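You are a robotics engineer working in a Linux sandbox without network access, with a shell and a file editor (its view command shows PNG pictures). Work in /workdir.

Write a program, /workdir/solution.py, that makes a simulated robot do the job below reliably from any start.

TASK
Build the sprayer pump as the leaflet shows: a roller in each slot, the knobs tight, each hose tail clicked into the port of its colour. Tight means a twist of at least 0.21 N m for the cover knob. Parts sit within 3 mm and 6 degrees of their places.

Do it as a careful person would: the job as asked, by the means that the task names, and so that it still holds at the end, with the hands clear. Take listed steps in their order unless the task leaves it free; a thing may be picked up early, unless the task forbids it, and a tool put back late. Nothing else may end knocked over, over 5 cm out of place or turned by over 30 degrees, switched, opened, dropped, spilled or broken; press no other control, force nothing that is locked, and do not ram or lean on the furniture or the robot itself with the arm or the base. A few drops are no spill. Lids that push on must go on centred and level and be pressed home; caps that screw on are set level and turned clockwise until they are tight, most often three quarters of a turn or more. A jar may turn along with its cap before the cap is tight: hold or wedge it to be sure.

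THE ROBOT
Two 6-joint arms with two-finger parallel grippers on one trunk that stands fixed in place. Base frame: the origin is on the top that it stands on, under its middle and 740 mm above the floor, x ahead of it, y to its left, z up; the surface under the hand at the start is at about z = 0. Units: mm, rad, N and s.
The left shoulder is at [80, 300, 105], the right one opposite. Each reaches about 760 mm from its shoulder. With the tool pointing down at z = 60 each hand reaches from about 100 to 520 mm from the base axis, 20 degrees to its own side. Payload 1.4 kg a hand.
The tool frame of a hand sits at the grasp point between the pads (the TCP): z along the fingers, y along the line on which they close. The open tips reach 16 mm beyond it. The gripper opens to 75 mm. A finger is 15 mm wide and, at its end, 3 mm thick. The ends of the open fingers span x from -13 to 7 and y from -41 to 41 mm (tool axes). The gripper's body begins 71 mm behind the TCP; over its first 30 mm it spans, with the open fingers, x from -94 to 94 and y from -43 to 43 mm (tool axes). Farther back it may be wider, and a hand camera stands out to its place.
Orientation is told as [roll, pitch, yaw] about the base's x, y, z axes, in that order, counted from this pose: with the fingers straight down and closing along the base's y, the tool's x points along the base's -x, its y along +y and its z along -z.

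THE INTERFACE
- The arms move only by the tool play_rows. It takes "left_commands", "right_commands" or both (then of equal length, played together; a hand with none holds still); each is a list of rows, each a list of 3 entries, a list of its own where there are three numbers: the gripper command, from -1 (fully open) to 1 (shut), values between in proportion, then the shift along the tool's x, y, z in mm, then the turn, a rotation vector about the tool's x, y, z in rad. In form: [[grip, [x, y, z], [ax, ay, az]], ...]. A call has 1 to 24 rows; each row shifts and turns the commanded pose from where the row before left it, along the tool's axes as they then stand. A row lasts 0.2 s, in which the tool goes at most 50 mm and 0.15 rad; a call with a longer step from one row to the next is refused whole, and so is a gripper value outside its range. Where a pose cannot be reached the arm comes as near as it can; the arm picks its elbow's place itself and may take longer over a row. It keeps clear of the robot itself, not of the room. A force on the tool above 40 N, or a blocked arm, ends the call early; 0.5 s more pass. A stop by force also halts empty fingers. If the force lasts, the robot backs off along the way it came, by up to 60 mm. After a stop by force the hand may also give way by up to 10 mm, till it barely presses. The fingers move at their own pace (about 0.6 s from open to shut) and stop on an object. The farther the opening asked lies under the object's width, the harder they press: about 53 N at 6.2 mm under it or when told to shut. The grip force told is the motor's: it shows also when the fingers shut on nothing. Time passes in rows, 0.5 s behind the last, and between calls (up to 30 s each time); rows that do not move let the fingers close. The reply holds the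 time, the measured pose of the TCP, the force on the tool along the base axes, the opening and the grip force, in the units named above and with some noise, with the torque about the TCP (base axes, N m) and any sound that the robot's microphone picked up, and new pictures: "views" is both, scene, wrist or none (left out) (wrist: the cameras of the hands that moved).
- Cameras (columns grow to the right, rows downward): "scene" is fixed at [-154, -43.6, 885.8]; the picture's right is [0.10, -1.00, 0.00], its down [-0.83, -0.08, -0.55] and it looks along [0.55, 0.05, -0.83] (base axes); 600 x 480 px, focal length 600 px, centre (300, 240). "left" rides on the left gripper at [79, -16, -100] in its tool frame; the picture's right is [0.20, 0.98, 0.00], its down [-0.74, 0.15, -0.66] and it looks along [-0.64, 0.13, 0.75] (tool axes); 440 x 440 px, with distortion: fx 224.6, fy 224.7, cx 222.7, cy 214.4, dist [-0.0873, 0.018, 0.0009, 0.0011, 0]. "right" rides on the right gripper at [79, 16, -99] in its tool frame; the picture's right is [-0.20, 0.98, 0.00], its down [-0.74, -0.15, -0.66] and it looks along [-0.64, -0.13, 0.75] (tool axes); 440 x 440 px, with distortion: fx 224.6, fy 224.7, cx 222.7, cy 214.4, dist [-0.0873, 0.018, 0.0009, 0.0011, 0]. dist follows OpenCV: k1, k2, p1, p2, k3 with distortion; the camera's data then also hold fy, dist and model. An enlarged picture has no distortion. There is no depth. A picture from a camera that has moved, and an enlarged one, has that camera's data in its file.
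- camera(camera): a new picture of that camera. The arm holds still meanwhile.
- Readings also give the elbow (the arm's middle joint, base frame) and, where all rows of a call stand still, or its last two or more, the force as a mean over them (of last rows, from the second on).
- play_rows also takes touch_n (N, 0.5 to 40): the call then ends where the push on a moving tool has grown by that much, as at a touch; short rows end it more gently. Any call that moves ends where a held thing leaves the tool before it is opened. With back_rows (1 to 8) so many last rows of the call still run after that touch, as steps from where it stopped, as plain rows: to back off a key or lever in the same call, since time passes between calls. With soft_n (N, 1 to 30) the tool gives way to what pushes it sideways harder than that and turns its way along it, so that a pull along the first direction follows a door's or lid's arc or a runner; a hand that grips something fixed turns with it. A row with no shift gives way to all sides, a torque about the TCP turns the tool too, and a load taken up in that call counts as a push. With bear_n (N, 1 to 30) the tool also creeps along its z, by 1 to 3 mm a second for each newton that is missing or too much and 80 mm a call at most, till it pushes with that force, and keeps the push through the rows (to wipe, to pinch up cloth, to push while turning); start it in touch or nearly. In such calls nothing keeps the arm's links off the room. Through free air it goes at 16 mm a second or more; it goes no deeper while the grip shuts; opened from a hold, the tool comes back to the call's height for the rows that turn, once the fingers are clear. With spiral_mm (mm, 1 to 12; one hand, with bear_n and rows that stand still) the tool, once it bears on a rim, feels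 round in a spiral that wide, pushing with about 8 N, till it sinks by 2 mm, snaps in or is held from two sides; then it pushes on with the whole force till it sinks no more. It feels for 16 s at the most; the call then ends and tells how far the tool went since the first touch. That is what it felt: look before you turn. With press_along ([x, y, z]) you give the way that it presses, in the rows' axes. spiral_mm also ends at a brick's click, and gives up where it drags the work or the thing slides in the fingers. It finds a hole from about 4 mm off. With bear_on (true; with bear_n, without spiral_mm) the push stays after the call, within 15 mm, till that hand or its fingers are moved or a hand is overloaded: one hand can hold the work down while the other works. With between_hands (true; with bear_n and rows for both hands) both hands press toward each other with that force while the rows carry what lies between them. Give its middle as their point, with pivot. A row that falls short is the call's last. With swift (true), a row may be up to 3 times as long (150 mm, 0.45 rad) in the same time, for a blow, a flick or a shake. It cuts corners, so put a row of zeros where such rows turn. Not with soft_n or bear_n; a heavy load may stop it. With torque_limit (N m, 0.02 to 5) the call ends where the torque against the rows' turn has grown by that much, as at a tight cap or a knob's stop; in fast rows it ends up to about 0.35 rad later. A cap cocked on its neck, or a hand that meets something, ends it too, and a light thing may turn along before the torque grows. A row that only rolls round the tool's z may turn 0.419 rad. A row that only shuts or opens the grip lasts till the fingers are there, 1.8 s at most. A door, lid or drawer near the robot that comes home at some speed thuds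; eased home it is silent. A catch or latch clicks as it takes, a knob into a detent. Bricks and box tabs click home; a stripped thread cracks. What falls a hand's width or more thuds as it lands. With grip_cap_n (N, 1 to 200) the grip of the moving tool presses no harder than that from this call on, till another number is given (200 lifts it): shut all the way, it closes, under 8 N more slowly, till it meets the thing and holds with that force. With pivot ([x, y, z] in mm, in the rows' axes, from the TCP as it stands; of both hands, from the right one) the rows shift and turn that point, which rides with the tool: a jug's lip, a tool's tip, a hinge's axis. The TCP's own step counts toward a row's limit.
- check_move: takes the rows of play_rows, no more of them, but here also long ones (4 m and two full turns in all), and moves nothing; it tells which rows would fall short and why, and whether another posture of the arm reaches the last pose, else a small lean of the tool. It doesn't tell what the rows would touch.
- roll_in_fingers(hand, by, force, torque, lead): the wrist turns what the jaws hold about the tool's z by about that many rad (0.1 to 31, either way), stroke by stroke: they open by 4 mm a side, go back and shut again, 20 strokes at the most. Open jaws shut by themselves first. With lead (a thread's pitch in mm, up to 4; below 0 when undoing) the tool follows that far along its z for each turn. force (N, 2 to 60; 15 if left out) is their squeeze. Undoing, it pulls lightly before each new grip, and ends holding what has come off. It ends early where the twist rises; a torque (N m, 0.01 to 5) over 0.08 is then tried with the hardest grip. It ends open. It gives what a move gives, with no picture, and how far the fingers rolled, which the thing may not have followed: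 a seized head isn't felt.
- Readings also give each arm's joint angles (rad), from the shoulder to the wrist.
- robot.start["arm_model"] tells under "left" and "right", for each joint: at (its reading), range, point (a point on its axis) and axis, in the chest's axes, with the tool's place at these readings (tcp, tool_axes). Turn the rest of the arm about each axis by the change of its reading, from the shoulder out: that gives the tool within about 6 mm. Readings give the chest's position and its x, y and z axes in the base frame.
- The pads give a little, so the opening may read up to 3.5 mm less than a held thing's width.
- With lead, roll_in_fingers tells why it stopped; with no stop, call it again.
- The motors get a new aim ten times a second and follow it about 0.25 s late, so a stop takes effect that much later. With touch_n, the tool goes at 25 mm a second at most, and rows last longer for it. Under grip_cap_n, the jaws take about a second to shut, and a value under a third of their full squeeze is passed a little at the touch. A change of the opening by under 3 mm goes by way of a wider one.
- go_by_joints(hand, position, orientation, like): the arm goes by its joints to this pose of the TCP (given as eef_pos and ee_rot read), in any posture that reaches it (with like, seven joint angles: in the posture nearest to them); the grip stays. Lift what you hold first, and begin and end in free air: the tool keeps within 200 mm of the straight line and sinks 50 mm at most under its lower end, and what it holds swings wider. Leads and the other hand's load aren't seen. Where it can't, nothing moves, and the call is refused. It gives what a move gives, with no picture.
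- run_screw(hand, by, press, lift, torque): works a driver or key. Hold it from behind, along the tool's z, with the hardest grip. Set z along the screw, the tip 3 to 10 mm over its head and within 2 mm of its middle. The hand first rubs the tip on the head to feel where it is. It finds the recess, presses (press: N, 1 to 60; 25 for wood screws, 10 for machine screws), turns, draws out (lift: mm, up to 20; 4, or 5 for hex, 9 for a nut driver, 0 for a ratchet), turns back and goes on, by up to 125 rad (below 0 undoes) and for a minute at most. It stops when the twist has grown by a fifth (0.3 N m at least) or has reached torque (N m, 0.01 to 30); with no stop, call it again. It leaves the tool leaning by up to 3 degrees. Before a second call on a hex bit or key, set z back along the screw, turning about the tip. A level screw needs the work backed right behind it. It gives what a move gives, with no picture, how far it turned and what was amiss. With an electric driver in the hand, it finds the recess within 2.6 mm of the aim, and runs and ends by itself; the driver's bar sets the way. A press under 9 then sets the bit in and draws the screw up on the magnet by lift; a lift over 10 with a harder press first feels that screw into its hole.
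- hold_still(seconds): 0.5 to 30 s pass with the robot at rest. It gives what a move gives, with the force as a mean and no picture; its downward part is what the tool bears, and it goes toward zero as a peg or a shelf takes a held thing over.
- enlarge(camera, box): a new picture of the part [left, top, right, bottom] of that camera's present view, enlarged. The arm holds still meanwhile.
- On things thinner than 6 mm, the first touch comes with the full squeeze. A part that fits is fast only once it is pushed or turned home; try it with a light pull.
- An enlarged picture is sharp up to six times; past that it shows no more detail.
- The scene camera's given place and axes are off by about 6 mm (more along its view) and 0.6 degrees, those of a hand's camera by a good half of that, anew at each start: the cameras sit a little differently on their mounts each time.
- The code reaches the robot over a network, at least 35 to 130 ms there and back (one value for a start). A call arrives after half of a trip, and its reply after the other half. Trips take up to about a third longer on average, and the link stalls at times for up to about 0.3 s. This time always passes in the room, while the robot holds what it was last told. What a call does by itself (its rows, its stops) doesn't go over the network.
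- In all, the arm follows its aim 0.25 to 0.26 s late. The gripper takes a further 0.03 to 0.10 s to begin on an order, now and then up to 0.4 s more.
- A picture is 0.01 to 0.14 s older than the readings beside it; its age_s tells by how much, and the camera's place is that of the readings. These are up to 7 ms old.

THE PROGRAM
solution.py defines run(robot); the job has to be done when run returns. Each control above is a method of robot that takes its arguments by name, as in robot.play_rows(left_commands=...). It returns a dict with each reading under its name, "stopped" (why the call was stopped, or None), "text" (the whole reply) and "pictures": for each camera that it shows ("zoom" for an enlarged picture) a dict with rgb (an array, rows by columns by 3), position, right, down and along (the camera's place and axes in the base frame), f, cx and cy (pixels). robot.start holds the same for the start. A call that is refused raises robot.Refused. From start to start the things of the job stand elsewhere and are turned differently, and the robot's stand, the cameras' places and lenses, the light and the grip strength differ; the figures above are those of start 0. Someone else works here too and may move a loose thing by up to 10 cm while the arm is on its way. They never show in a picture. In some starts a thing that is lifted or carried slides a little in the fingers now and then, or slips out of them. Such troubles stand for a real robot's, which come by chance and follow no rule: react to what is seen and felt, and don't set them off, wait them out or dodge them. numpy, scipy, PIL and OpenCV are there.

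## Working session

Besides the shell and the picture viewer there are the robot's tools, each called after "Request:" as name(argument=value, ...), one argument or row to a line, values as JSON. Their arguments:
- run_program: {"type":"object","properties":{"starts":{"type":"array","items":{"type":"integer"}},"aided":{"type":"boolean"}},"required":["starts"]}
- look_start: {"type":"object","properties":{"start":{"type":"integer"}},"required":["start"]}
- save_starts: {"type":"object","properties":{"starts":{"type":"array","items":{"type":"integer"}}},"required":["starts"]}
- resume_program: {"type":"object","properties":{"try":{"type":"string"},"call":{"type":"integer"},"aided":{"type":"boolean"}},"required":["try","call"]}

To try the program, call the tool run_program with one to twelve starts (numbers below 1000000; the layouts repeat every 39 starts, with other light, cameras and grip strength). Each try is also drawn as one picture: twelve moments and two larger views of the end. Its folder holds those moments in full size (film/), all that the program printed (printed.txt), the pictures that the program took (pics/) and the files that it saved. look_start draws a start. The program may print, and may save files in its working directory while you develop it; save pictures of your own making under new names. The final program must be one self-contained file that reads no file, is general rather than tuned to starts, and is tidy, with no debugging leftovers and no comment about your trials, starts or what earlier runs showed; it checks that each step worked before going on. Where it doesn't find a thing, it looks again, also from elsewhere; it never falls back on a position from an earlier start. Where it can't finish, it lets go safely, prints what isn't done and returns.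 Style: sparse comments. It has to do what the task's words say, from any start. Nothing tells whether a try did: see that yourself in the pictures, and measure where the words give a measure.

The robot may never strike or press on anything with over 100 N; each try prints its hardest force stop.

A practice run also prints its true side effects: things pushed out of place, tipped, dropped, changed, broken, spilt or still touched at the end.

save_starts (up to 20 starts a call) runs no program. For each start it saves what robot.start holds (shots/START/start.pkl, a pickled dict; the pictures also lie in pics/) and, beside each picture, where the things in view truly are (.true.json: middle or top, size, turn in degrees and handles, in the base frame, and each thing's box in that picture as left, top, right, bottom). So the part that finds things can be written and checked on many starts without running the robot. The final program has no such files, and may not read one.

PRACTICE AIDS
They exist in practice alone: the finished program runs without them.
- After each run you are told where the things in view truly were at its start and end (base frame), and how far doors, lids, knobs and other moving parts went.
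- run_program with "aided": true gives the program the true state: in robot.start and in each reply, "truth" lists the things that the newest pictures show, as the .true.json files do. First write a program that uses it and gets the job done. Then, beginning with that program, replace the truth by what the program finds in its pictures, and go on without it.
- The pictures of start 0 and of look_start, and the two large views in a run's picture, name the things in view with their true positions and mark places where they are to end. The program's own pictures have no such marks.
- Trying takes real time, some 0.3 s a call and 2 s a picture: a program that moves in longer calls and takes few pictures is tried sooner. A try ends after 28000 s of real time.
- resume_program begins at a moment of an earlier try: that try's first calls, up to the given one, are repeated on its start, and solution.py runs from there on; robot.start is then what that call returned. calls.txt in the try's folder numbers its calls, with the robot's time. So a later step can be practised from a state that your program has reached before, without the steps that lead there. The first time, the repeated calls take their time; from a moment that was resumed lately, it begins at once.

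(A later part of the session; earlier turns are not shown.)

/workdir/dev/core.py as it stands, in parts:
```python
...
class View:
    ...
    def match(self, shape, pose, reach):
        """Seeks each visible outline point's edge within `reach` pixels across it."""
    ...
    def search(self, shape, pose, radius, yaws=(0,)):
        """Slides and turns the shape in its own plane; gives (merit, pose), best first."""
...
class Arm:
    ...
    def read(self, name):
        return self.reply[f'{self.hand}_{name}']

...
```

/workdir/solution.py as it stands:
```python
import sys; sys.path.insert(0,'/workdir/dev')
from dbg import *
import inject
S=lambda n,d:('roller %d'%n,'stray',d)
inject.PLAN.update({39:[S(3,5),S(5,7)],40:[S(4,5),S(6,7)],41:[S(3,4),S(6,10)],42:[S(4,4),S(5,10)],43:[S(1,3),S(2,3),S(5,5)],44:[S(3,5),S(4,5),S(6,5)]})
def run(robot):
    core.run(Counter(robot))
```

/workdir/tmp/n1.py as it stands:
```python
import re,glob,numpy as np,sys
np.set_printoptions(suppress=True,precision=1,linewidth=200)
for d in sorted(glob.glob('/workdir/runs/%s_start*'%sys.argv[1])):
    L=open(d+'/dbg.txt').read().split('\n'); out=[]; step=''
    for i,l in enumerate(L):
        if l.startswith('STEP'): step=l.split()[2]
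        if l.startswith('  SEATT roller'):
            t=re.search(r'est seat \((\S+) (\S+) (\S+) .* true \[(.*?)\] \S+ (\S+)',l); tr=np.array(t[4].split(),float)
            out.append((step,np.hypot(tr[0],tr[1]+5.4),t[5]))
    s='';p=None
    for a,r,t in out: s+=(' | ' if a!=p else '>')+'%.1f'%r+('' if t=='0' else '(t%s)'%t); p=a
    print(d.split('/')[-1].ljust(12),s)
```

```bash
cd /workdir && cp dev/core.py solution.py && cp -r src src_044 && python3 tmp/n1.py 044; python3 - <<'E'
import re,glob
for d in sorted(glob.glob('/workdir/runs/044_start*')):
    L=open(d+'/dbg.txt').read().split('\n')
    for i,l in enumerate(L):
        if l.startswith('  RET tighten'):
            j=i-1; T=[]
            while re.match(r'\s*\d+\s+\d+\.\d n',L[j]): T.append(re.search(r'Tz (\S+)',L[j])[1]); j-=1
            S=next((x for x in L[i:i+30] if x.startswith('  SEATT cover knob')),'')
            idl=[]; k=j
            while not L[k].startswith('STEP'):
                if 'torque_limit' in L[k]: idl.append(re.search(r'Tz (\S+)',L[k])[1]+('S' if 'STOP' in L[k] else ''))
                k-=1
            print(d[-2:],L[k].split()[2],l.split()[-1],'strokes',' '.join(idl[::-1]),'| tighten',' '.join(T[::-1]),'| yaw',S.split(']')[1].split()[0] if S else '?')
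E
```

```text
044_start39   | 24.4 | 24.4 | 28.3>23.3 | 24.0 | 29.0>23.7 | 25.1
044_start40   | 23.2 | 23.2 | 23.3 | 27.6>23.3 | 24.4 | 33.9>33.5>31.4>25.1
044_start41   | 23.2 | 25.4 | 26.9>23.3 | 25.5 | 23.4 | 32.6>23.4
044_start42   | 23.5 | 23.2 | 23.3 | 26.9>24.0 | 34.6>30.4>28.2>23.4 | 25.3
044_start43   | 25.4 | 25.2 | 24.7 | 24.0 | 27.5>23.4 | 24.1
044_start44   | 23.2 | 23.2 | 29.7>24.0 | 27.6>24.0 | 24.1 | 30.6>23.4
044_start45   | 24.4 | 23.5 | 26.2>23.3 | 24.0 | 23.7 | 23.9
044_start46   | 24.2 | 23.5 | 23.3 | 23.3 | 23.2 | 23.2
044_start47   | 23.5 | 23.5 | 23.3 | 24.0 | 24.4 | 23.2
044_start48   | 24.4 | 24.2 | 24.0 | 27.6>23.3 | 24.4 | 24.4
044_start49   | 23.2 | 23.5 | 25.5 | 24.0 | 24.1 | 23.4
044_start50   | 23.5 | 23.5 | 24.0 | 23.3 | 23.2 | 23.2
39 1 True strokes 0.10 0.14 0.09 0.15 0.11 0.12 0.14 0.14 0.12 0.12 0.12 0.08 0.09 0.12 0.12 0.12 0.04 -0.28S | tighten 0.40 0.48 0.51 0.60 | yaw 48.0
39 2 True strokes 0.09 0.10 0.09 0.08 0.09 0.11 0.08 0.08 0.11 0.10 0.09 0.09 -0.33S | tighten 0.45 0.46 0.49 0.57 | yaw 106.0
39 3 True strokes 0.11 0.10 0.08 0.08 0.09 0.09 0.11 0.11 0.09 0.09 0.06 0.07 -0.35S | tighten 0.40 0.47 0.57 | yaw 104.0
40 1 True strokes 0.06 0.13 0.08 0.08 0.08 0.11 0.10 0.05 0.07 0.07 0.06 0.11 0.12 0.09 0.06 0.09 0.12 0.12 0.17 -0.29S | tighten 0.41 0.44 0.52 0.55 | yaw 49.0
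40 2 True strokes 0.03 0.06 0.07 0.05 0.04 0.05 0.06 0.07 0.04 0.01 0.04 0.07 0.08 0.08 -0.17S | tighten 0.39 0.41 0.48 0.52 | yaw 95.0
40 3 True strokes 0.04 0.10 0.08 0.06 0.09 0.06 0.07 0.10 0.05 0.12 0.06 0.07 -0.22S | tighten 0.38 0.51 0.48 0.57 | yaw 103.0
41 1 True strokes 0.09 0.06 0.04 0.10 0.08 0.12 0.10 0.13 0.11 0.12 0.09 0.09 0.10 0.14 0.17 0.15 0.12 -0.33S | tighten 0.42 0.47 0.49 0.53 0.63 | yaw 61.0
41 2 True strokes 0.10 0.09 0.08 0.06 0.05 0.03 0.10 0.10 0.03 0.09 0.07 0.07 -0.22S | tighten 0.41 0.46 0.52 0.58 | yaw 106.0
41 3 True strokes 0.13 0.08 0.07 0.10 0.09 0.06 0.05 0.05 0.07 0.07 0.08 0.05 -0.35S | tighten 0.43 0.50 0.55 | yaw 101.0
42 1 True strokes 0.05 0.11 0.05 0.08 0.07 0.10 0.10 0.11 0.09 0.11 0.09 0.05 0.08 0.07 0.08 0.11 0.07 0.08 0.04 -0.33S | tighten 0.44 0.49 0.53 0.58 | yaw 48.0
42 2 True strokes 0.04 0.06 0.11 0.05 0.07 0.08 0.07 0.08 0.03 0.09 0.06 0.07 0.07 0.07 -0.33S | tighten 0.45 0.48 0.51 0.56 | yaw 93.0
42 3 True strokes 0.07 0.06 0.11 0.08 0.09 0.05 0.05 0.07 0.07 0.07 0.08 0.09 0.08 -0.26S | tighten 0.47 0.45 0.48 0.52 0.71 | yaw 90.0
43 1 True strokes 0.08 0.15 0.08 0.13 0.09 0.07 0.07 0.13 0.07 0.12 0.13 0.07 0.11 0.08 0.10 -0.20S | tighten 0.40 0.49 0.52 0.54 0.63 | yaw 69.0
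43 2 True strokes 0.09 0.12 0.09 0.08 0.13 0.09 0.08 0.11 0.11 0.09 0.07 0.09 -0.37S | tighten 0.45 0.48 0.50 0.58 | yaw 106.0
43 3 True strokes 0.07 0.09 0.07 0.11 0.10 0.12 0.09 0.09 0.11 0.09 0.10 0.05 -0.35S | tighten 0.41 0.49 0.57 | yaw 101.0
44 1 True strokes 0.08 0.09 0.04 0.04 0.11 0.06 0.04 0.05 0.08 0.08 0.07 0.07 0.06 0.09 0.07 0.09 0.03 -0.36S | tighten 0.43 0.45 0.53 | yaw 65.0
44 2 True strokes 0.07 0.13 0.08 0.06 0.14 0.07 0.08 0.06 0.08 0.10 0.07 0.08 -0.32S | tighten 0.41 0.53 0.49 0.55 | yaw 106.0
44 3 True strokes 0.10 0.06 0.08 0.06 0.06 0.07 0.03 0.08 0.08 0.08 0.07 0.06 -0.37S | tighten 0.43 0.49 0.53 | yaw 102.0
45 1 True strokes 0.08 0.09 0.07 0.09 0.09 0.10 0.08 0.05 0.06 0.08 0.06 0.09 0.11 0.06 0.09 -0.36S | tighten 0.42 0.46 0.51 0.58 | yaw 70.0
45 2 True strokes 0.09 0.11 0.09 0.09 0.10 0.12 0.05 0.07 0.08 0.09 0.11 0.13 -0.25S | tighten 0.38 0.44 0.51 0.54 0.62 | yaw 107.0
45 3 True strokes 0.10 0.03 0.08 0.06 0.07 0.09 0.06 0.07 0.11 0.06 0.04 0.12 -0.38S | tighten 0.43 0.47 0.59 | yaw 105.0
46 1 True strokes 0.12 0.10 0.10 0.06 0.11 0.06 0.13 0.05 0.09 0.09 0.12 0.08 0.12 0.09 0.10 0.10 0.11 0.08 -0.38S | tighten 0.39 0.45 0.54 0.58 | yaw 63.0
46 2 True strokes 0.14 0.12 0.07 0.09 0.11 0.09 0.08 0.11 0.06 0.07 0.13 0.12 -0.31S | tighten 0.41 0.45 0.53 0.52 0.57 | yaw 108.0
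46 3 True strokes 0.12 0.08 0.08 0.07 0.10 0.12 0.10 0.08 0.12 0.08 0.10 0.05 -0.30S | tighten 0.44 0.47 0.50 0.59 | yaw 102.0
47 1 True strokes 0.08 0.11 0.10 0.10 0.08 0.10 0.07 0.08 0.08 0.09 0.09 0.10 0.12 0.11 0.07 0.14 0.11 -0.28S | tighten 0.40 0.45 0.55 0.59 | yaw 63.0
47 2 True strokes 0.09 0.11 0.11 0.08 0.09 0.08 0.11 0.08 0.11 0.10 0.08 0.11 -0.31S | tighten 0.43 0.48 0.51 0.54 0.60 | yaw 104.0
47 3 True strokes 0.10 0.08 0.11 0.08 0.09 0.11 0.11 0.13 0.06 0.07 0.08 0.09 -0.27S | tighten 0.42 0.47 0.57 | yaw 86.0
48 1 True strokes 0.10 0.06 0.07 0.10 0.13 0.09 0.09 0.08 0.06 0.08 0.07 0.11 0.13 0.10 0.09 0.12 0.09 -0.33S | tighten 0.43 0.48 0.51 0.56 | yaw 63.0
48 2 True strokes 0.07 0.08 0.10 0.08 0.09 0.06 0.11 0.08 0.08 0.11 0.07 0.08 -0.19S | tighten 0.37 0.46 0.51 0.56 | yaw 107.0
48 3 True strokes 0.10 0.08 0.07 0.04 0.08 0.10 0.09 0.09 0.08 0.10 0.07 0.09 -0.36S | tighten 0.37 0.48 0.55 | yaw 103.0
49 1 True strokes 0.05 0.07 0.10 0.10 0.06 0.12 0.07 0.06 0.07 0.04 0.07 0.09 0.10 0.06 0.08 -0.32S | tighten 0.39 0.44 0.55 | yaw 73.0
49 2 True strokes 0.04 0.07 0.12 0.07 0.07 0.10 0.06 0.08 0.10 0.06 0.06 0.07 -0.31S | tighten 0.41 0.44 0.53 | yaw 108.0
49 3 True strokes 0.10 0.09 0.04 0.06 0.09 0.09 0.11 0.05 0.10 0.07 0.10 0.05 -0.36S | tighten 0.39 0.50 0.55 | yaw 100.0
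50 1 True strokes 0.12 0.10 0.10 0.10 0.06 0.06 0.08 0.08 0.10 0.07 0.06 0.12 0.11 0.10 0.11 0.07 0.08 0.09 -0.40S | tighten 0.41 0.47 0.53 0.56 | yaw 63.0
50 2 True strokes 0.07 0.14 0.07 0.09 0.08 0.14 0.10 0.10 0.10 0.09 0.08 0.10 -0.30S | tighten 0.38 0.45 0.50 0.53 0.59 | yaw 107.0
50 3 True strokes 0.11 0.11 0.09 0.10 0.08 0.09 0.10 0.09 0.12 0.07 0.13 0.12 -0.38S | tighten 0.48 0.52 0.63 | yaw 101.0
```

View /workdir/runs/044_start46/film.png

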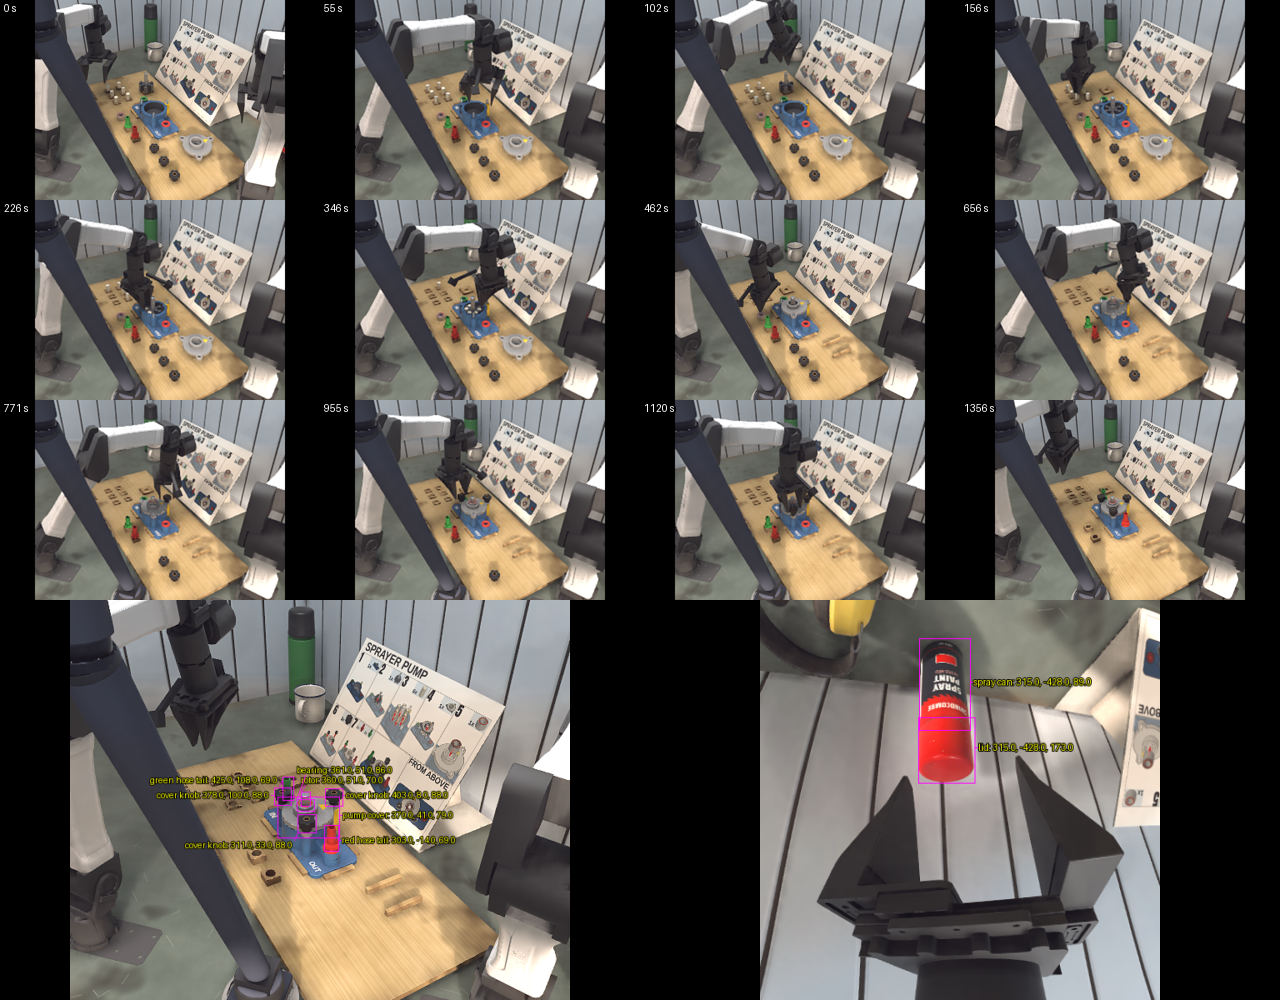

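```bash
cd /workdir && grep -n '#\|"""' solution.py | cut -c1-150; python3 - <<'E'
import ast,re
src=open('/workdir/solution.py').read(); t=ast.parse(src)
names=[n.name for n in ast.walk(t) if isinstance(n,(ast.FunctionDef,ast.ClassDef))]
for n in t.body:
    if isinstance(n,ast.Assign):
        names+=[x.id for tg in n.targets for x in ast.walk(tg) if isinstance(x,ast.Name)]
    if isinstance(n,(ast.Import,ast.ImportFrom)): names+=[a.asname or a.name for a in n.names]
print('unused:',[n for n in names if len(re.findall(r'\b%s\b'%n,src))<2])
print('open(' in src, 'truth' in src, 'pickle' in src, len(src.split('\n')))
E
grep -n "print(" solution.py; tail -c 300 solution.py | cat -A | tail -3
```

```text
1:"""Builds the sprayer pump with the left arm, guided by its hand camera.
5:"""
25:# ---------------------------------------------------------------- geometry
75:    """Fingers down, leaning forward by `tilt`, with the camera trailing."""
80:    """How near the sight lines from `points` pass an upright cylinder's axis."""
90:# ---------------------------------------------------------------- shapes
92:# Weights on log(r, g, b) that are higher inside an edge than outside it.
105:    """The edges of a thing that show from `eye`, in the thing's own frame."""
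326:    """Convex pieces of the fingers and the gripper's body, in the tool frame."""
334:# ---------------------------------------------------------------- vision
342:    """An undistorted picture, its camera's pose, and what blocks the sight."""
370:        """Seeks each visible outline point's edge within `reach` pixels across it."""
395:        """Slides and turns the shape in its own plane; gives (merit, pose), best first."""
421:        """Places at a height where a patch of that hue and size stands out, clearest first."""
436:    """Refines a pose on (view, shape) pairs. `spread` is the prior's (xy, z, lean, yaw)."""
459:# ---------------------------------------------------------------- arm
471:    """One arm, with a model of where its tool truly is for given joint readings."""
499:        """Tracks the motors, and the side of its backlash on which each one lies."""
508:        """Rows are relative to an aim that a stop leaves unknown; an absolute move on the spot sets it anew."""
541:        """The joints for a pose, found from a posture that faces it."""
548:        """How far the pose keeps the joints off their limits, and the elbow off being too straight for fine work."""
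561:        """The pose, leaning outward just as much as the wrist needs."""
590:        """Runs through joint goals, one a row. False if the robot stopped short."""
615:        """Goes through poses by the joints, starting and ending gently."""
631:        """Goes straight to a pose, by `pace` mm a row at most."""
640:        """Turns the hand about the vertical through a point of the tool."""
648:        """How far a point of the tool lags behind its goal."""
652:        """Shifts the next moves by the three big joints, whose friction matters least."""
658:        """Trims the joints till a point of the tool is near its goal."""
673:        """Brings a point of the tool straight down till it is `until` above home, or lands. Gives its height."""
701:        """Shuts the fingers on something that wide, and from then on watches that it stays."""
708:        """An enlarged picture round a place, or the whole view."""
726:        """Fits the arm's errors to (motors, backlash sides, true camera pose) sightings."""
743:# ---------------------------------------------------------------- parts
745:# Each part's frame sits in the middle of its top. shapes: its outline standing, held and fitted;
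746:# top: its height on the board; seated: in the pump; depth: how far down the fingertips reach;
747:# period: its symmetry; bulk: enclosing cylinders (radius, low, high); patch: its (hue, size, z)
748:# from afar; edges: how many outline points prove it.
768:TIP, EDGE = 16.0, 5.5  # the fingers' end and their near edge, from the TCP
773:    """One part: where it is, where it can be put back, and where it would land if let go."""
794:    """The tool's pose in the part's frame."""
809:    """The best fit of an upright part near a place."""
820:# ---------------------------------------------------------------- the job
823:    """Lifts the idle hand and swings it to its own side."""
860:        """Looks at the pump from all round, and at the fingertips, to learn the arm's errors."""
897:        """Takes note of the parts in a view that are not yet known."""
925:        """The pose, raised if need be so that hand and load pass over everything on the board."""
937:        """Each way for the hand to stand at a part's pose and above it."""
953:        """Chooses a grasp, and the seat turned to suit it, that the arm reaches at both ends."""
967:        """Chooses a grasp, the seat turned to where a stroke begins, and the stroke's angle."""
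988:        """The pose of an upright part that is expected near a place, or None."""
1026:        """Brings the open fingers down round a part on the pump."""
1034:        """Looks how the part lies in the fingers, searching wider if it has slid. True if it is seen."""
1057:        """Updates the pump's pose from a view. Gives the share of its outline that was seen."""
1082:        """How far off its seat a part is seen, from other sides too if need be; None if it is not there."""
1100:        """Counts a part as fitted if it is seen in that seat."""
1111:        """Picks a part up and holds it `high` over its seat."""
1124:        """Brings the nearest such part over its seat, which comes back turned to suit the grasp."""
1142:        """Lowers the held part through a gate. Where it lands higher than `enough`, looks again and tries close by."""
1197:        """Draws a roller that stands out of its slot back in, with the shut fingers flat on its top. True if it is home."""
1238:        """Lets go of the knob, turns the hand back and takes it again. Gives its height over the seat."""
1257:        """Turns on by small steps. True once the twist is about twice what is asked."""
1313:        """Puts back what the hand carries. Where that can't be, opens, lifts and looks if the part is on the pump."""
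unused: []
False False False 1364
1335:                print(f'{name}: {trouble}')
1359:        print(f'Stopped: {trouble}')
1363:    print('Not done: ' + ', '.join(undone) if undone else 'The pump is built.')
        job.travel(job.lookout(job.arm.bearing(MID) + .5))$
    undone = job.flaws + [name for name, _ in steps]$
    print('Not done: ' + ', '.join(undone) if undone else 'The pump is built.')$
```

Request:
run_program(
  starts=[20,21,22,23,24,25,26,27,28,29,30,31],
)

```text
start 20: the program ran to its end; ended at 1321 s after 956 calls; force stops 0; side effects: none; picture: runs/045_start20/film.png
truly, at the start (base frame, mm): rotor middle [537.0, 134.0, 60.0], turned -135.0 degrees; roller middle [527.0, 258.0, 30.0], turned -135.0 degrees; roller middle [491.0, 223.0, 30.0], turned -135.0 degrees; roller middle [456.0, 187.0, 30.0], turned -135.0 degrees; roller middle [490.0, 295.0, 30.0], turned -135.0 degrees; roller middle [455.0, 260.0, 30.0], turned -135.0 degrees; roller middle [419.0, 224.0, 30.0], turned -135.0 degrees; pump cover middle [261.0, -140.0, 39.0], turned -135.0 degrees; bearing middle [329.0, 166.0, 24.0], turned -135.0 degrees; cover knob middle [202.0, -4.0, 26.0], turned -135.0 degrees; cover knob middle [158.0, -47.0, 26.0], turned -135.0 degrees; cover knob middle [114.0, -91.0, 26.0], turned -135.0 degrees; green hose tail middle [279.0, 117.0, 43.0], turned -135.0 degrees; red hose tail middle [237.0, 74.0, 43.0], turned -135.0 degrees; lid middle [315.0, -428.0, 173.0], turned -135.0 degrees; spray can middle [315.0, -428.0, 89.0], turned -135.0 degrees
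truly, at the end (base frame, mm): rotor middle [360.0, 50.0, 70.0], turned -135.0 degrees; roller middle [384.0, 44.0, 50.0], turned -122.0 degrees; roller middle [343.0, 34.0, 50.0], turned 143.0 degrees; roller middle [377.0, 67.0, 50.0], turned -126.0 degrees; roller middle [354.0, 73.0, 50.0], turned -72.0 degrees; roller middle [338.0, 57.0, 50.0], turned 85.0 degrees; pump cover middle [370.0, 40.0, 79.0], turned -135.0 degrees; bearing middle [360.0, 50.0, 86.0], turned -144.0 degrees; cover knob middle [403.0, 8.0, 88.0], turned -64.0 degrees; cover knob middle [379.0, 100.0, 88.0], turned -24.0 degrees; cover knob middle [311.0, 33.0, 88.0], turned -33.0 degrees; green hose tail middle [425.0, 107.0, 69.0], turned -135.0 degrees; red hose tail middle [303.0, -14.0, 69.0], turned -136.0 degrees; lid middle [315.0, -428.0, 173.0], turned -135.0 degrees; spray can middle [315.0, -428.0, 89.0], turned -135.0 degrees; pump body middle [370.0, 41.0, 49.0], turned -135.0 degrees
The pump is built.

start 21: the program ran to its end; ended at 1321 s after 955 calls; force stops 0; side effects: none; picture: runs/045_start21/film.png
truly, at the start (base frame, mm): rotor middle [537.0, 134.0, 60.0], turned -135.0 degrees; roller middle [527.0, 258.0, 30.0], turned -135.0 degrees; roller middle [491.0, 223.0, 30.0], turned -135.0 degrees; roller middle [456.0, 187.0, 30.0], turned -135.0 degrees; roller middle [490.0, 295.0, 30.0], turned -135.0 degrees; roller middle [455.0, 260.0, 30.0], turned -135.0 degrees; roller middle [419.0, 224.0, 30.0], turned -135.0 degrees; pump cover middle [261.0, -140.0, 39.0], turned -135.0 degrees; bearing middle [329.0, 166.0, 24.0], turned -135.0 degrees; cover knob middle [202.0, -4.0, 26.0], turned -135.0 degrees; cover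 knob middle [158.0, -47.0, 26.0], turned -135.0 degrees; cover knob middle [114.0, -91.0, 26.0], turned -135.0 degrees; green hose tail middle [279.0, 117.0, 43.0], turned -135.0 degrees; red hose tail middle [237.0, 74.0, 43.0], turned -135.0 degrees; lid middle [315.0, -428.0, 173.0], turned -135.0 degrees; spray can middle [315.0, -428.0, 89.0], turned -135.0 degrees
truly, at the end (base frame, mm): rotor middle [361.0, 50.0, 70.0], turned -135.0 degrees; roller middle [384.0, 45.0, 50.0], turned -139.0 degrees; roller middle [344.0, 33.0, 50.0], turned 128.0 degrees; roller middle [379.0, 67.0, 50.0], turned -116.0 degrees; roller middle [355.0, 73.0, 50.0], turned -64.0 degrees; roller middle [338.0, 56.0, 50.0], turned 76.0 degrees; pump cover middle [371.0, 40.0, 79.0], turned -136.0 degrees; bearing middle [361.0, 50.0, 86.0], turned -147.0 degrees; cover knob middle [403.0, 8.0, 88.0], turned -74.0 degrees; cover knob middle [379.0, 100.0, 88.0], turned -29.0 degrees; cover knob middle [311.0, 33.0, 88.0], turned -36.0 degrees; green hose tail middle [426.0, 107.0, 69.0], turned -135.0 degrees; red hose tail middle [303.0, -14.0, 69.0], turned -135.0 degrees; lid middle [315.0, -428.0, 173.0], turned -135.0 degrees; spray can middle [315.0, -428.0, 89.0], turned -135.0 degrees; pump body middle [370.0, 41.0, 49.0], turned -135.0 degrees
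The pump is built.

start 22: the program ran to its end; ended at 1412 s after 1038 calls; force stops 0; side effects: none; picture: runs/045_start22/film.png
truly, at the start (base frame, mm): rotor middle [537.0, 134.0, 60.0], turned -135.0 degrees; roller middle [527.0, 258.0, 30.0], turned -135.0 degrees; roller middle [491.0, 223.0, 30.0], turned -135.0 degrees; roller middle [456.0, 187.0, 30.0], turned -135.0 degrees; roller middle [490.0, 295.0, 30.0], turned -135.0 degrees; roller middle [455.0, 260.0, 30.0], turned -135.0 degrees; roller middle [419.0, 224.0, 30.0], turned -135.0 degrees; pump cover middle [261.0, -140.0, 39.0], turned -135.0 degrees; bearing middle [329.0, 166.0, 24.0], turned -135.0 degrees; cover knob middle [202.0, -4.0, 26.0], turned -135.0 degrees; cover knob middle [158.0, -47.0, 26.0], turned -135.0 degrees; cover knob middle [114.0, -91.0, 26.0], turned -135.0 degrees; green hose tail middle [279.0, 117.0, 43.0], turned -135.0 degrees; red hose tail middle [237.0, 74.0, 43.0], turned -135.0 degrees; lid middle [315.0, -428.0, 173.0], turned -135.0 degrees; spray can middle [315.0, -428.0, 89.0], turned -135.0 degrees
truly, at the end (base frame, mm): rotor middle [360.0, 50.0, 70.0], turned -136.0 degrees; roller middle [383.0, 44.0, 50.0], turned -142.0 degrees; roller middle [342.0, 32.0, 50.0], turned 144.0 degrees; roller middle [378.0, 67.0, 50.0], turned -102.0 degrees; roller middle [354.0, 73.0, 50.0], turned -65.0 degrees; roller middle [337.0, 58.0, 50.0], turned 85.0 degrees; pump cover middle [370.0, 41.0, 79.0], turned -135.0 degrees; bearing middle [360.0, 51.0, 86.0], turned -149.0 degrees; cover knob middle [403.0, 8.0, 88.0], turned -72.0 degrees; cover knob middle [379.0, 100.0, 88.0], turned -25.0 degrees; cover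 knob middle [311.0, 33.0, 88.0], turned -160.0 degrees; green hose tail middle [425.0, 107.0, 69.0], turned -135.0 degrees; red hose tail middle [303.0, -14.0, 69.0], turned -135.0 degrees; lid middle [315.0, -428.0, 173.0], turned -135.0 degrees; spray can middle [315.0, -428.0, 89.0], turned -135.0 degrees; pump body middle [370.0, 41.0, 49.0], turned -135.0 degrees
rotor: it is not seen in the fingers
knob 3: it is no longer where it was
The pump is built.

start 23: the program ran to its end; ended at 1327 s after 961 calls; force stops 0; side effects: none; picture: runs/045_start23/film.png
truly, at the start (base frame, mm): rotor middle [537.0, 134.0, 60.0], turned -135.0 degrees; roller middle [527.0, 258.0, 30.0], turned -135.0 degrees; roller middle [491.0, 223.0, 30.0], turned -135.0 degrees; roller middle [456.0, 187.0, 30.0], turned -135.0 degrees; roller middle [490.0, 295.0, 30.0], turned -135.0 degrees; roller middle [455.0, 260.0, 30.0], turned -135.0 degrees; roller middle [419.0, 224.0, 30.0], turned -135.0 degrees; pump cover middle [261.0, -140.0, 39.0], turned -135.0 degrees; bearing middle [329.0, 166.0, 24.0], turned -135.0 degrees; cover knob middle [202.0, -4.0, 26.0], turned -135.0 degrees; cover knob middle [158.0, -47.0, 26.0], turned -135.0 degrees; cover knob middle [114.0, -91.0, 26.0], turned -135.0 degrees; green hose tail middle [279.0, 117.0, 43.0], turned -135.0 degrees; red hose tail middle [237.0, 74.0, 43.0], turned -135.0 degrees; lid middle [315.0, -428.0, 173.0], turned -135.0 degrees; spray can middle [315.0, -428.0, 89.0], turned -135.0 degrees
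truly, at the end (base frame, mm): rotor middle [361.0, 49.0, 70.0], turned -135.0 degrees; roller middle [384.0, 43.0, 50.0], turned -142.0 degrees; roller middle [344.0, 32.0, 50.0], turned 135.0 degrees; roller middle [378.0, 66.0, 50.0], turned -106.0 degrees; roller middle [356.0, 73.0, 50.0], turned -63.0 degrees; roller middle [339.0, 55.0, 50.0], turned 75.0 degrees; pump cover middle [371.0, 40.0, 79.0], turned -135.0 degrees; bearing middle [361.0, 50.0, 86.0], turned -147.0 degrees; cover knob middle [403.0, 7.0, 88.0], turned -79.0 degrees; cover knob middle [379.0, 99.0, 88.0], turned -33.0 degrees; cover knob middle [311.0, 32.0, 88.0], turned -37.0 degrees; green hose tail middle [426.0, 106.0, 69.0], turned -135.0 degrees; red hose tail middle [303.0, -14.0, 69.0], turned -136.0 degrees; lid middle [315.0, -428.0, 173.0], turned -135.0 degrees; spray can middle [315.0, -428.0, 89.0], turned -135.0 degrees; pump body middle [370.0, 40.0, 49.0], turned -135.0 degrees
The pump is built.

start 24: the program ran to its end; ended at 237 s after 183 calls; force stops 0; side effects: none; picture: runs/045_start24/film.png
truly, at the start (base frame, mm): rotor middle [537.0, 134.0, 60.0], turned -135.0 degrees; roller middle [527.0, 258.0, 30.0], turned -135.0 degrees; roller middle [491.0, 223.0, 30.0], turned -135.0 degrees; roller middle [456.0, 187.0, 30.0], turned -135.0 degrees; roller middle [490.0, 295.0, 30.0], turned -135.0 degrees; roller middle [455.0, 260.0, 30.0], turned -135.0 degrees; roller middle [419.0, 224.0, 30.0], turned -135.0 degrees; pump cover middle [261.0, -140.0, 39.0], turned -135.0 degrees; bearing middle [329.0, 166.0, 24.0], turned -135.0 degrees; cover knob middle [202.0, -4.0, 26.0], turned -135.0 degrees; cover knob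 middle [158.0, -47.0, 26.0], turned -135.0 degrees; cover knob middle [114.0, -91.0, 26.0], turned -135.0 degrees; green hose tail middle [279.0, 117.0, 43.0], turned -135.0 degrees; red hose tail middle [237.0, 74.0, 43.0], turned -135.0 degrees; lid middle [315.0, -428.0, 173.0], turned -135.0 degrees; spray can middle [315.0, -428.0, 89.0], turned -135.0 degrees
truly, at the end (base frame, mm): rotor middle [361.0, 49.0, 70.0], turned -135.0 degrees; roller middle [527.0, 258.0, 30.0], turned -135.0 degrees; roller middle [491.0, 223.0, 30.0], turned -135.0 degrees; roller middle [456.0, 187.0, 30.0], turned -135.0 degrees; roller middle [490.0, 295.0, 30.0], turned -135.0 degrees; roller middle [455.0, 259.0, 30.0], turned -135.0 degrees; roller middle [419.0, 224.0, 30.0], turned -135.0 degrees; pump cover middle [261.0, -140.0, 39.0], turned -135.0 degrees; bearing middle [329.0, 166.0, 24.0], turned -135.0 degrees; cover knob middle [202.0, -4.0, 26.0], turned -135.0 degrees; cover knob middle [158.0, -47.0, 26.0], turned -135.0 degrees; cover knob middle [114.0, -91.0, 26.0], turned -135.0 degrees; green hose tail middle [279.0, 117.0, 43.0], turned -135.0 degrees; red hose tail middle [237.0, 74.0, 43.0], turned -135.0 degrees; lid middle [315.0, -428.0, 173.0], turned -135.0 degrees; spray can middle [315.0, -428.0, 89.0], turned -135.0 degrees
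roller 1: the fingers missed it
roller 1: the fingers missed it
roller 1: the fingers missed it
roller 1: the fingers missed it
roller 1: the fingers missed it
roller 1: the fingers missed it
Stopped: gave up on the roller 1
Not done: roller 1, roller 2, roller 3, roller 4, roller 5, roller 6, cover, bearing, knob 1, knob 2, knob 3, green hose tail, red hose tail

start 25: the program ran to its end; ended at 1326 s after 980 calls; force stops 0; side effects: none; picture: runs/045_start25/film.png
truly, at the start (base frame, mm): rotor middle [537.0, 134.0, 60.0], turned -135.0 degrees; roller middle [527.0, 258.0, 30.0], turned -135.0 degrees; roller middle [491.0, 223.0, 30.0], turned -135.0 degrees; roller middle [456.0, 187.0, 30.0], turned -135.0 degrees; roller middle [490.0, 295.0, 30.0], turned -135.0 degrees; roller middle [455.0, 260.0, 30.0], turned -135.0 degrees; roller middle [419.0, 224.0, 30.0], turned -135.0 degrees; pump cover middle [261.0, -140.0, 39.0], turned -135.0 degrees; bearing middle [329.0, 166.0, 24.0], turned -135.0 degrees; cover knob middle [202.0, -4.0, 26.0], turned -135.0 degrees; cover knob middle [158.0, -47.0, 26.0], turned -135.0 degrees; cover knob middle [114.0, -91.0, 26.0], turned -135.0 degrees; green hose tail middle [279.0, 117.0, 43.0], turned -135.0 degrees; red hose tail middle [237.0, 74.0, 43.0], turned -135.0 degrees; lid middle [315.0, -428.0, 173.0], turned -135.0 degrees; spray can middle [315.0, -428.0, 89.0], turned -135.0 degrees
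truly, at the end (base frame, mm): rotor middle [360.0, 51.0, 70.0], turned -135.0 degrees; roller middle [384.0, 45.0, 50.0], turned -142.0 degrees; roller middle [366.0, 28.0, 50.0], turned 162.0 degrees; roller middle [344.0, 34.0, 50.0], turned 125.0 degrees; roller middle [377.0, 68.0, 50.0], turned -108.0 degrees; roller middle [354.0, 74.0, 50.0], turned -13.0 degrees; roller middle [337.0, 58.0, 50.0], turned 83.0 degrees; pump cover middle [370.0, 41.0, 79.0], turned -135.0 degrees; bearing middle [360.0, 51.0, 86.0], turned -152.0 degrees; cover knob middle [403.0, 8.0, 88.0], turned -80.0 degrees; cover knob middle [378.0, 100.0, 88.0], turned -38.0 degrees; cover knob middle [311.0, 33.0, 88.0], turned -38.0 degrees; green hose tail middle [425.0, 108.0, 69.0], turned -135.0 degrees; red hose tail middle [303.0, -14.0, 69.0], turned -135.0 degrees; lid middle [315.0, -428.0, 173.0], turned -135.0 degrees; spray can middle [315.0, -428.0, 89.0], turned -135.0 degrees
The pump is built.

start 26: the program ran to its end; ended at 1327 s after 963 calls; force stops 0; side effects: none; picture: runs/045_start26/film.png
truly, at the start (base frame, mm): rotor middle [537.0, 134.0, 60.0], turned -135.0 degrees; roller middle [527.0, 258.0, 30.0], turned -135.0 degrees; roller middle [491.0, 223.0, 30.0], turned -135.0 degrees; roller middle [456.0, 187.0, 30.0], turned -135.0 degrees; roller middle [490.0, 295.0, 30.0], turned -135.0 degrees; roller middle [455.0, 260.0, 30.0], turned -135.0 degrees; roller middle [419.0, 224.0, 30.0], turned -135.0 degrees; pump cover middle [261.0, -140.0, 39.0], turned -135.0 degrees; bearing middle [329.0, 166.0, 24.0], turned -135.0 degrees; cover knob middle [202.0, -4.0, 26.0], turned -135.0 degrees; cover knob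 middle [158.0, -47.0, 26.0], turned -135.0 degrees; cover knob middle [114.0, -91.0, 26.0], turned -135.0 degrees; green hose tail middle [279.0, 117.0, 43.0], turned -135.0 degrees; red hose tail middle [237.0, 74.0, 43.0], turned -135.0 degrees; lid middle [315.0, -428.0, 173.0], turned -135.0 degrees; spray can middle [315.0, -428.0, 89.0], turned -135.0 degrees
truly, at the end (base frame, mm): rotor middle [361.0, 50.0, 70.0], turned -136.0 degrees; roller middle [384.0, 43.0, 50.0], turned -149.0 degrees; roller middle [366.0, 27.0, 50.0], turned -172.0 degrees; roller middle [344.0, 33.0, 50.0], turned 142.0 degrees; roller middle [378.0, 66.0, 50.0], turned -123.0 degrees; roller middle [355.0, 72.0, 50.0], turned -60.0 degrees; roller middle [338.0, 56.0, 50.0], turned 77.0 degrees; pump cover middle [371.0, 40.0, 79.0], turned -135.0 degrees; bearing middle [361.0, 50.0, 86.0], turned -146.0 degrees; cover knob middle [403.0, 7.0, 88.0], turned -64.0 degrees; cover knob middle [379.0, 99.0, 88.0], turned -35.0 degrees; cover knob middle [311.0, 32.0, 88.0], turned -40.0 degrees; green hose tail middle [425.0, 107.0, 69.0], turned -135.0 degrees; red hose tail middle [303.0, -14.0, 69.0], turned -135.0 degrees; lid middle [315.0, -428.0, 173.0], turned -135.0 degrees; spray can middle [315.0, -428.0, 89.0], turned -135.0 degrees
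The pump is built.

start 27: the program ran to its end; ended at 1374 s after 1031 calls; force stops 0; side effects: none; picture: runs/045_start27/film.png
truly, at the start (base frame, mm): rotor middle [537.0, 134.0, 60.0], turned -135.0 degrees; roller middle [527.0, 258.0, 30.0], turned -135.0 degrees; roller middle [491.0, 223.0, 30.0], turned -135.0 degrees; roller middle [456.0, 187.0, 30.0], turned -135.0 degrees; roller middle [490.0, 295.0, 30.0], turned -135.0 degrees; roller middle [455.0, 260.0, 30.0], turned -135.0 degrees; roller middle [419.0, 224.0, 30.0], turned -135.0 degrees; pump cover middle [261.0, -140.0, 39.0], turned -135.0 degrees; bearing middle [329.0, 166.0, 24.0], turned -135.0 degrees; cover knob middle [202.0, -4.0, 26.0], turned -135.0 degrees; cover knob middle [158.0, -47.0, 26.0], turned -135.0 degrees; cover knob middle [114.0, -91.0, 26.0], turned -135.0 degrees; green hose tail middle [279.0, 117.0, 43.0], turned -135.0 degrees; red hose tail middle [237.0, 74.0, 43.0], turned -135.0 degrees; lid middle [315.0, -428.0, 173.0], turned -135.0 degrees; spray can middle [315.0, -428.0, 89.0], turned -135.0 degrees
truly, at the end (base frame, mm): rotor middle [360.0, 51.0, 70.0], turned -135.0 degrees; roller middle [384.0, 44.0, 50.0], turned -143.0 degrees; roller middle [366.0, 27.0, 50.0], turned 160.0 degrees; roller middle [342.0, 33.0, 50.0], turned -5.0 degrees; roller middle [377.0, 67.0, 50.0], turned -148.0 degrees; roller middle [353.0, 74.0, 50.0], turned 0.0 degrees; roller middle [337.0, 56.0, 50.0], turned 86.0 degrees; pump cover middle [370.0, 41.0, 79.0], turned -135.0 degrees; bearing middle [360.0, 51.0, 86.0], turned -127.0 degrees; cover knob middle [403.0, 8.0, 88.0], turned -86.0 degrees; cover knob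 middle [378.0, 100.0, 88.0], turned -48.0 degrees; cover knob middle [311.0, 33.0, 88.0], turned -57.0 degrees; green hose tail middle [425.0, 108.0, 69.0], turned -134.0 degrees; red hose tail middle [303.0, -14.0, 69.0], turned -135.0 degrees; lid middle [315.0, -428.0, 173.0], turned -135.0 degrees; spray can middle [315.0, -428.0, 89.0], turned -135.0 degrees
bearing: it slipped out of the fingers
The pump is built.

start 28: the program ran to its end; ended at 1302 s after 949 calls; force stops 0; side effects: none; picture: runs/045_start28/film.png
truly, at the start (base frame, mm): rotor middle [537.0, 134.0, 60.0], turned -135.0 degrees; roller middle [527.0, 258.0, 30.0], turned -135.0 degrees; roller middle [491.0, 223.0, 30.0], turned -135.0 degrees; roller middle [456.0, 187.0, 30.0], turned -135.0 degrees; roller middle [490.0, 295.0, 30.0], turned -135.0 degrees; roller middle [455.0, 260.0, 30.0], turned -135.0 degrees; roller middle [419.0, 224.0, 30.0], turned -135.0 degrees; pump cover middle [261.0, -140.0, 39.0], turned -135.0 degrees; bearing middle [329.0, 166.0, 24.0], turned -135.0 degrees; cover knob middle [202.0, -4.0, 26.0], turned -135.0 degrees; green hose tail middle [279.0, 117.0, 43.0], turned -135.0 degrees; red hose tail middle [237.0, 74.0, 43.0], turned -135.0 degrees; lid middle [315.0, -428.0, 173.0], turned -135.0 degrees; spray can middle [315.0, -428.0, 89.0], turned -135.0 degrees; ear defenders middle [159.0, -499.0, 41.0], turned -155.0 degrees; pump body middle [370.0, 40.0, 49.0], turned -135.0 degrees
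truly, at the end (base frame, mm): rotor middle [360.0, 50.0, 70.0], turned -135.0 degrees; roller middle [384.0, 44.0, 50.0], turned -146.0 degrees; roller middle [344.0, 33.0, 50.0], turned 146.0 degrees; roller middle [377.0, 67.0, 50.0], turned -123.0 degrees; roller middle [354.0, 73.0, 50.0], turned -59.0 degrees; roller middle [338.0, 56.0, 50.0], turned 78.0 degrees; pump cover middle [370.0, 40.0, 79.0], turned -135.0 degrees; bearing middle [361.0, 50.0, 86.0], turned -146.0 degrees; cover knob middle [403.0, 7.0, 88.0], turned -77.0 degrees; cover knob middle [379.0, 99.0, 88.0], turned -31.0 degrees; cover knob middle [311.0, 32.0, 88.0], turned -34.0 degrees; green hose tail middle [425.0, 107.0, 69.0], turned -135.0 degrees; red hose tail middle [303.0, -14.0, 69.0], turned -136.0 degrees; lid middle [315.0, -428.0, 173.0], turned -135.0 degrees; spray can middle [315.0, -428.0, 89.0], turned -135.0 degrees; pump body middle [370.0, 40.0, 49.0], turned -135.0 degrees
The pump is built.

start 29: the program ran to its end; ended at 1396 s after 1012 calls; force stops 0; side effects: none; picture: runs/045_start29/film.png
truly, at the start (base frame, mm): rotor middle [537.0, 134.0, 60.0], turned -135.0 degrees; roller middle [527.0, 258.0, 30.0], turned -135.0 degrees; roller middle [491.0, 223.0, 30.0], turned -135.0 degrees; roller middle [456.0, 187.0, 30.0], turned -135.0 degrees; roller middle [490.0, 295.0, 30.0], turned -135.0 degrees; roller middle [455.0, 260.0, 30.0], turned -135.0 degrees; roller middle [419.0, 224.0, 30.0], turned -135.0 degrees; pump cover middle [261.0, -140.0, 39.0], turned -135.0 degrees; bearing middle [329.0, 166.0, 24.0], turned -135.0 degrees; cover knob middle [202.0, -4.0, 26.0], turned -135.0 degrees; cover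 knob middle [158.0, -47.0, 26.0], turned -135.0 degrees; cover knob middle [114.0, -91.0, 26.0], turned -135.0 degrees; green hose tail middle [279.0, 117.0, 43.0], turned -135.0 degrees; red hose tail middle [237.0, 74.0, 43.0], turned -135.0 degrees; lid middle [315.0, -428.0, 173.0], turned -135.0 degrees; spray can middle [315.0, -428.0, 89.0], turned -135.0 degrees
truly, at the end (base frame, mm): rotor middle [360.0, 51.0, 70.0], turned -135.0 degrees; roller middle [384.0, 45.0, 50.0], turned -141.0 degrees; roller middle [343.0, 34.0, 50.0], turned 140.0 degrees; roller middle [378.0, 68.0, 50.0], turned -121.0 degrees; roller middle [354.0, 75.0, 50.0], turned -60.0 degrees; roller middle [336.0, 58.0, 50.0], turned 63.0 degrees; pump cover middle [369.0, 41.0, 79.0], turned -135.0 degrees; bearing middle [360.0, 50.0, 86.0], turned -148.0 degrees; cover knob middle [310.0, 33.0, 88.0], turned -36.0 degrees; red hose tail middle [303.0, -14.0, 69.0], turned -135.0 degrees; lid middle [315.0, -428.0, 173.0], turned -135.0 degrees; spray can middle [315.0, -428.0, 89.0], turned -135.0 degrees; pump body middle [369.0, 41.0, 49.0], turned -135.0 degrees; ear defenders middle [159.0, -499.0, 41.0], turned -155.0 degrees; sprayer pump board middle [357.0, 53.0, 15.0], turned -135.0 degrees; pump leaflet middle [600.0, -89.0, 133.0], turned -136.0 degrees
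The pump is built.

start 30: the program ran to its end; ended at 1539 s after 1157 calls; force stops 0; side effects: none; picture: runs/045_start30/film.png
truly, at the start (base frame, mm): rotor middle [537.0, 134.0, 60.0], turned -135.0 degrees; roller middle [527.0, 258.0, 30.0], turned -135.0 degrees; roller middle [491.0, 223.0, 30.0], turned -135.0 degrees; roller middle [456.0, 187.0, 30.0], turned -135.0 degrees; roller middle [490.0, 295.0, 30.0], turned -135.0 degrees; roller middle [455.0, 260.0, 30.0], turned -135.0 degrees; roller middle [419.0, 224.0, 30.0], turned -135.0 degrees; pump cover middle [261.0, -140.0, 39.0], turned -135.0 degrees; bearing middle [329.0, 166.0, 24.0], turned -135.0 degrees; cover knob middle [202.0, -4.0, 26.0], turned -135.0 degrees; cover knob middle [158.0, -47.0, 26.0], turned -135.0 degrees; cover knob middle [114.0, -91.0, 26.0], turned -135.0 degrees; green hose tail middle [279.0, 117.0, 43.0], turned -135.0 degrees; lid middle [315.0, -428.0, 173.0], turned -135.0 degrees; spray can middle [315.0, -428.0, 89.0], turned -135.0 degrees; pump body middle [370.0, 40.0, 49.0], turned -135.0 degrees
truly, at the end (base frame, mm): rotor middle [361.0, 50.0, 70.0], turned -135.0 degrees; roller middle [386.0, 43.0, 50.0], turned -147.0 degrees; roller middle [344.0, 33.0, 50.0], turned 151.0 degrees; roller middle [378.0, 66.0, 50.0], turned -132.0 degrees; roller middle [355.0, 73.0, 50.0], turned -63.0 degrees; roller middle [338.0, 56.0, 50.0], turned 82.0 degrees; pump cover middle [371.0, 41.0, 79.0], turned -135.0 degrees; bearing middle [361.0, 50.0, 86.0], turned -144.0 degrees; cover knob middle [403.0, 7.0, 88.0], turned -65.0 degrees; cover knob middle [311.0, 33.0, 88.0], turned -34.0 degrees; red hose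 tail middle [306.0, -18.0, 78.0], turned -143.0 degrees; lid middle [315.0, -428.0, 173.0], turned -135.0 degrees; spray can middle [315.0, -428.0, 89.0], turned -135.0 degrees; pump body middle [370.0, 41.0, 49.0], turned -135.0 degrees; sprayer pump board middle [357.0, 53.0, 15.0], turned -135.0 degrees; ear defenders middle [159.0, -499.0, 41.0], turned -155.0 degrees
red hose tail: it is not in its place
red hose tail: it was not found
red hose tail: it was not found
red hose tail: it was not found
red hose tail: it was not found
red hose tail: it was not found
Stopped: gave up on the red hose tail
Not done: red hose tail

start 31: the program ran to its end; ended at 1355 s after 993 calls; force stops 0; side effects: none; picture: runs/045_start31/film.png
truly, at the start (base frame, mm): rotor middle [537.0, 134.0, 60.0], turned -135.0 degrees; roller middle [527.0, 258.0, 30.0], turned -135.0 degrees; roller middle [491.0, 223.0, 30.0], turned -135.0 degrees; roller middle [456.0, 187.0, 30.0], turned -135.0 degrees; roller middle [490.0, 295.0, 30.0], turned -135.0 degrees; roller middle [455.0, 260.0, 30.0], turned -135.0 degrees; roller middle [419.0, 224.0, 30.0], turned -135.0 degrees; pump cover middle [261.0, -140.0, 39.0], turned -135.0 degrees; bearing middle [329.0, 166.0, 24.0], turned -135.0 degrees; cover knob middle [202.0, -4.0, 26.0], turned -135.0 degrees; cover knob middle [158.0, -47.0, 26.0], turned -135.0 degrees; cover knob middle [114.0, -91.0, 26.0], turned -135.0 degrees; green hose tail middle [279.0, 117.0, 43.0], turned -135.0 degrees; red hose tail middle [237.0, 74.0, 43.0], turned -135.0 degrees; lid middle [315.0, -428.0, 173.0], turned -135.0 degrees; spray can middle [315.0, -428.0, 89.0], turned -135.0 degrees
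truly, at the end (base frame, mm): rotor middle [360.0, 50.0, 70.0], turned -135.0 degrees; roller middle [384.0, 43.0, 50.0], turned -138.0 degrees; roller middle [366.0, 28.0, 50.0], turned 178.0 degrees; roller middle [344.0, 33.0, 50.0], turned 120.0 degrees; roller middle [376.0, 67.0, 50.0], turned -100.0 degrees; roller middle [353.0, 73.0, 50.0], turned -58.0 degrees; roller middle [337.0, 56.0, 50.0], turned 85.0 degrees; pump cover middle [370.0, 40.0, 79.0], turned -135.0 degrees; bearing middle [360.0, 50.0, 86.0], turned -153.0 degrees; cover knob middle [403.0, 7.0, 88.0], turned -73.0 degrees; cover knob middle [378.0, 100.0, 88.0], turned -23.0 degrees; cover knob middle [311.0, 32.0, 88.0], turned -31.0 degrees; green hose tail middle [425.0, 107.0, 69.0], turned -135.0 degrees; red hose tail middle [303.0, -14.0, 69.0], turned -135.0 degrees; lid middle [315.0, -428.0, 173.0], turned -135.0 degrees; spray can middle [315.0, -428.0, 89.0], turned -135.0 degrees
The pump is built.
```

```bash
cd /workdir; ls runs/045_start24 runs/045_start24/pics | head -80; tail -40 runs/045_start24/calls.txt | cut -c1-220
```

```text
runs/045_start24:
calls.txt
film
film.png
pics
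printed.txt
solution.py

runs/045_start24/pics:
000_left.json
000_left.png
000_right.json
000_right.png
000_scene.json
000_scene.png
006_zoom.json
006_zoom.png
009_zoom.json
009_zoom.png
011_zoom.json
011_zoom.png
014_zoom.json
014_zoom.png
016_zoom.json
016_zoom.png
019_zoom.json
019_zoom.png
021_zoom.json
021_zoom.png
023_zoom.json
023_zoom.png
026_zoom.json
026_zoom.png
028_zoom.json
028_zoom.png
031_zoom.json
031_zoom.png
033_zoom.json
033_zoom.png
036_zoom.json
036_zoom.png
038_zoom.json
038_zoom.png
041_zoom.json
041_zoom.png
043_zoom.json
043_zoom.png
045_zoom.json
045_zoom.png
048_zoom.json
048_zoom.png
051_zoom.json
051_zoom.png
053_zoom.json
053_zoom.png
056_zoom.json
056_zoom.png
059_zoom.json
059_zoom.png
062_zoom.json
062_zoom.png
065_zoom.json
065_zoom.png
068_zoom.json
068_zoom.png
071_zoom.json
071_zoom.png
074_zoom.json
074_zoom.png
078_zoom.json
078_zoom.png
080_zoom.json
080_zoom.png
086_zoom.json
086_zoom.png
087_zoom.json
087_zoom.png
099_zoom.json
099_zoom.png
100_zoom.json
144 189.9 s play_rows
145 190.0 s enlarge
146 193.8 s play_rows
147 194.0 s enlarge
148 195.3 s play_rows
149 196.1 s play_rows
150 196.2 s enlarge
151 197.3 s play_rows
152 197.4 s enlarge
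153 198.9 s play_rows
154 200.3 s play_rows
155 201.9 s play_rows
156 202.8 s go_by_joints
157 205.5 s play_rows
158 205.6 s enlarge
159 209.5 s play_rows
160 209.6 s enlarge
161 210.9 s play_rows
162 211.7 s play_rows
163 211.8 s enlarge
164 212.9 s play_rows
165 213.0 s enlarge
166 214.5 s play_rows
167 215.9 s play_rows
168 217.8 s play_rows
169 218.6 s go_by_joints
170 221.3 s play_rows
171 221.4 s enlarge
172 225.3 s play_rows
173 225.4 s enlarge
174 226.7 s play_rows
175 227.6 s play_rows
176 227.7 s enlarge
177 228.8 s play_rows
178 228.9 s enlarge
179 230.3 s play_rows
180 231.8 s play_rows
181 233.6 s play_rows
182 234.5 s go_by_joints
183 237.1 s play_rows
```

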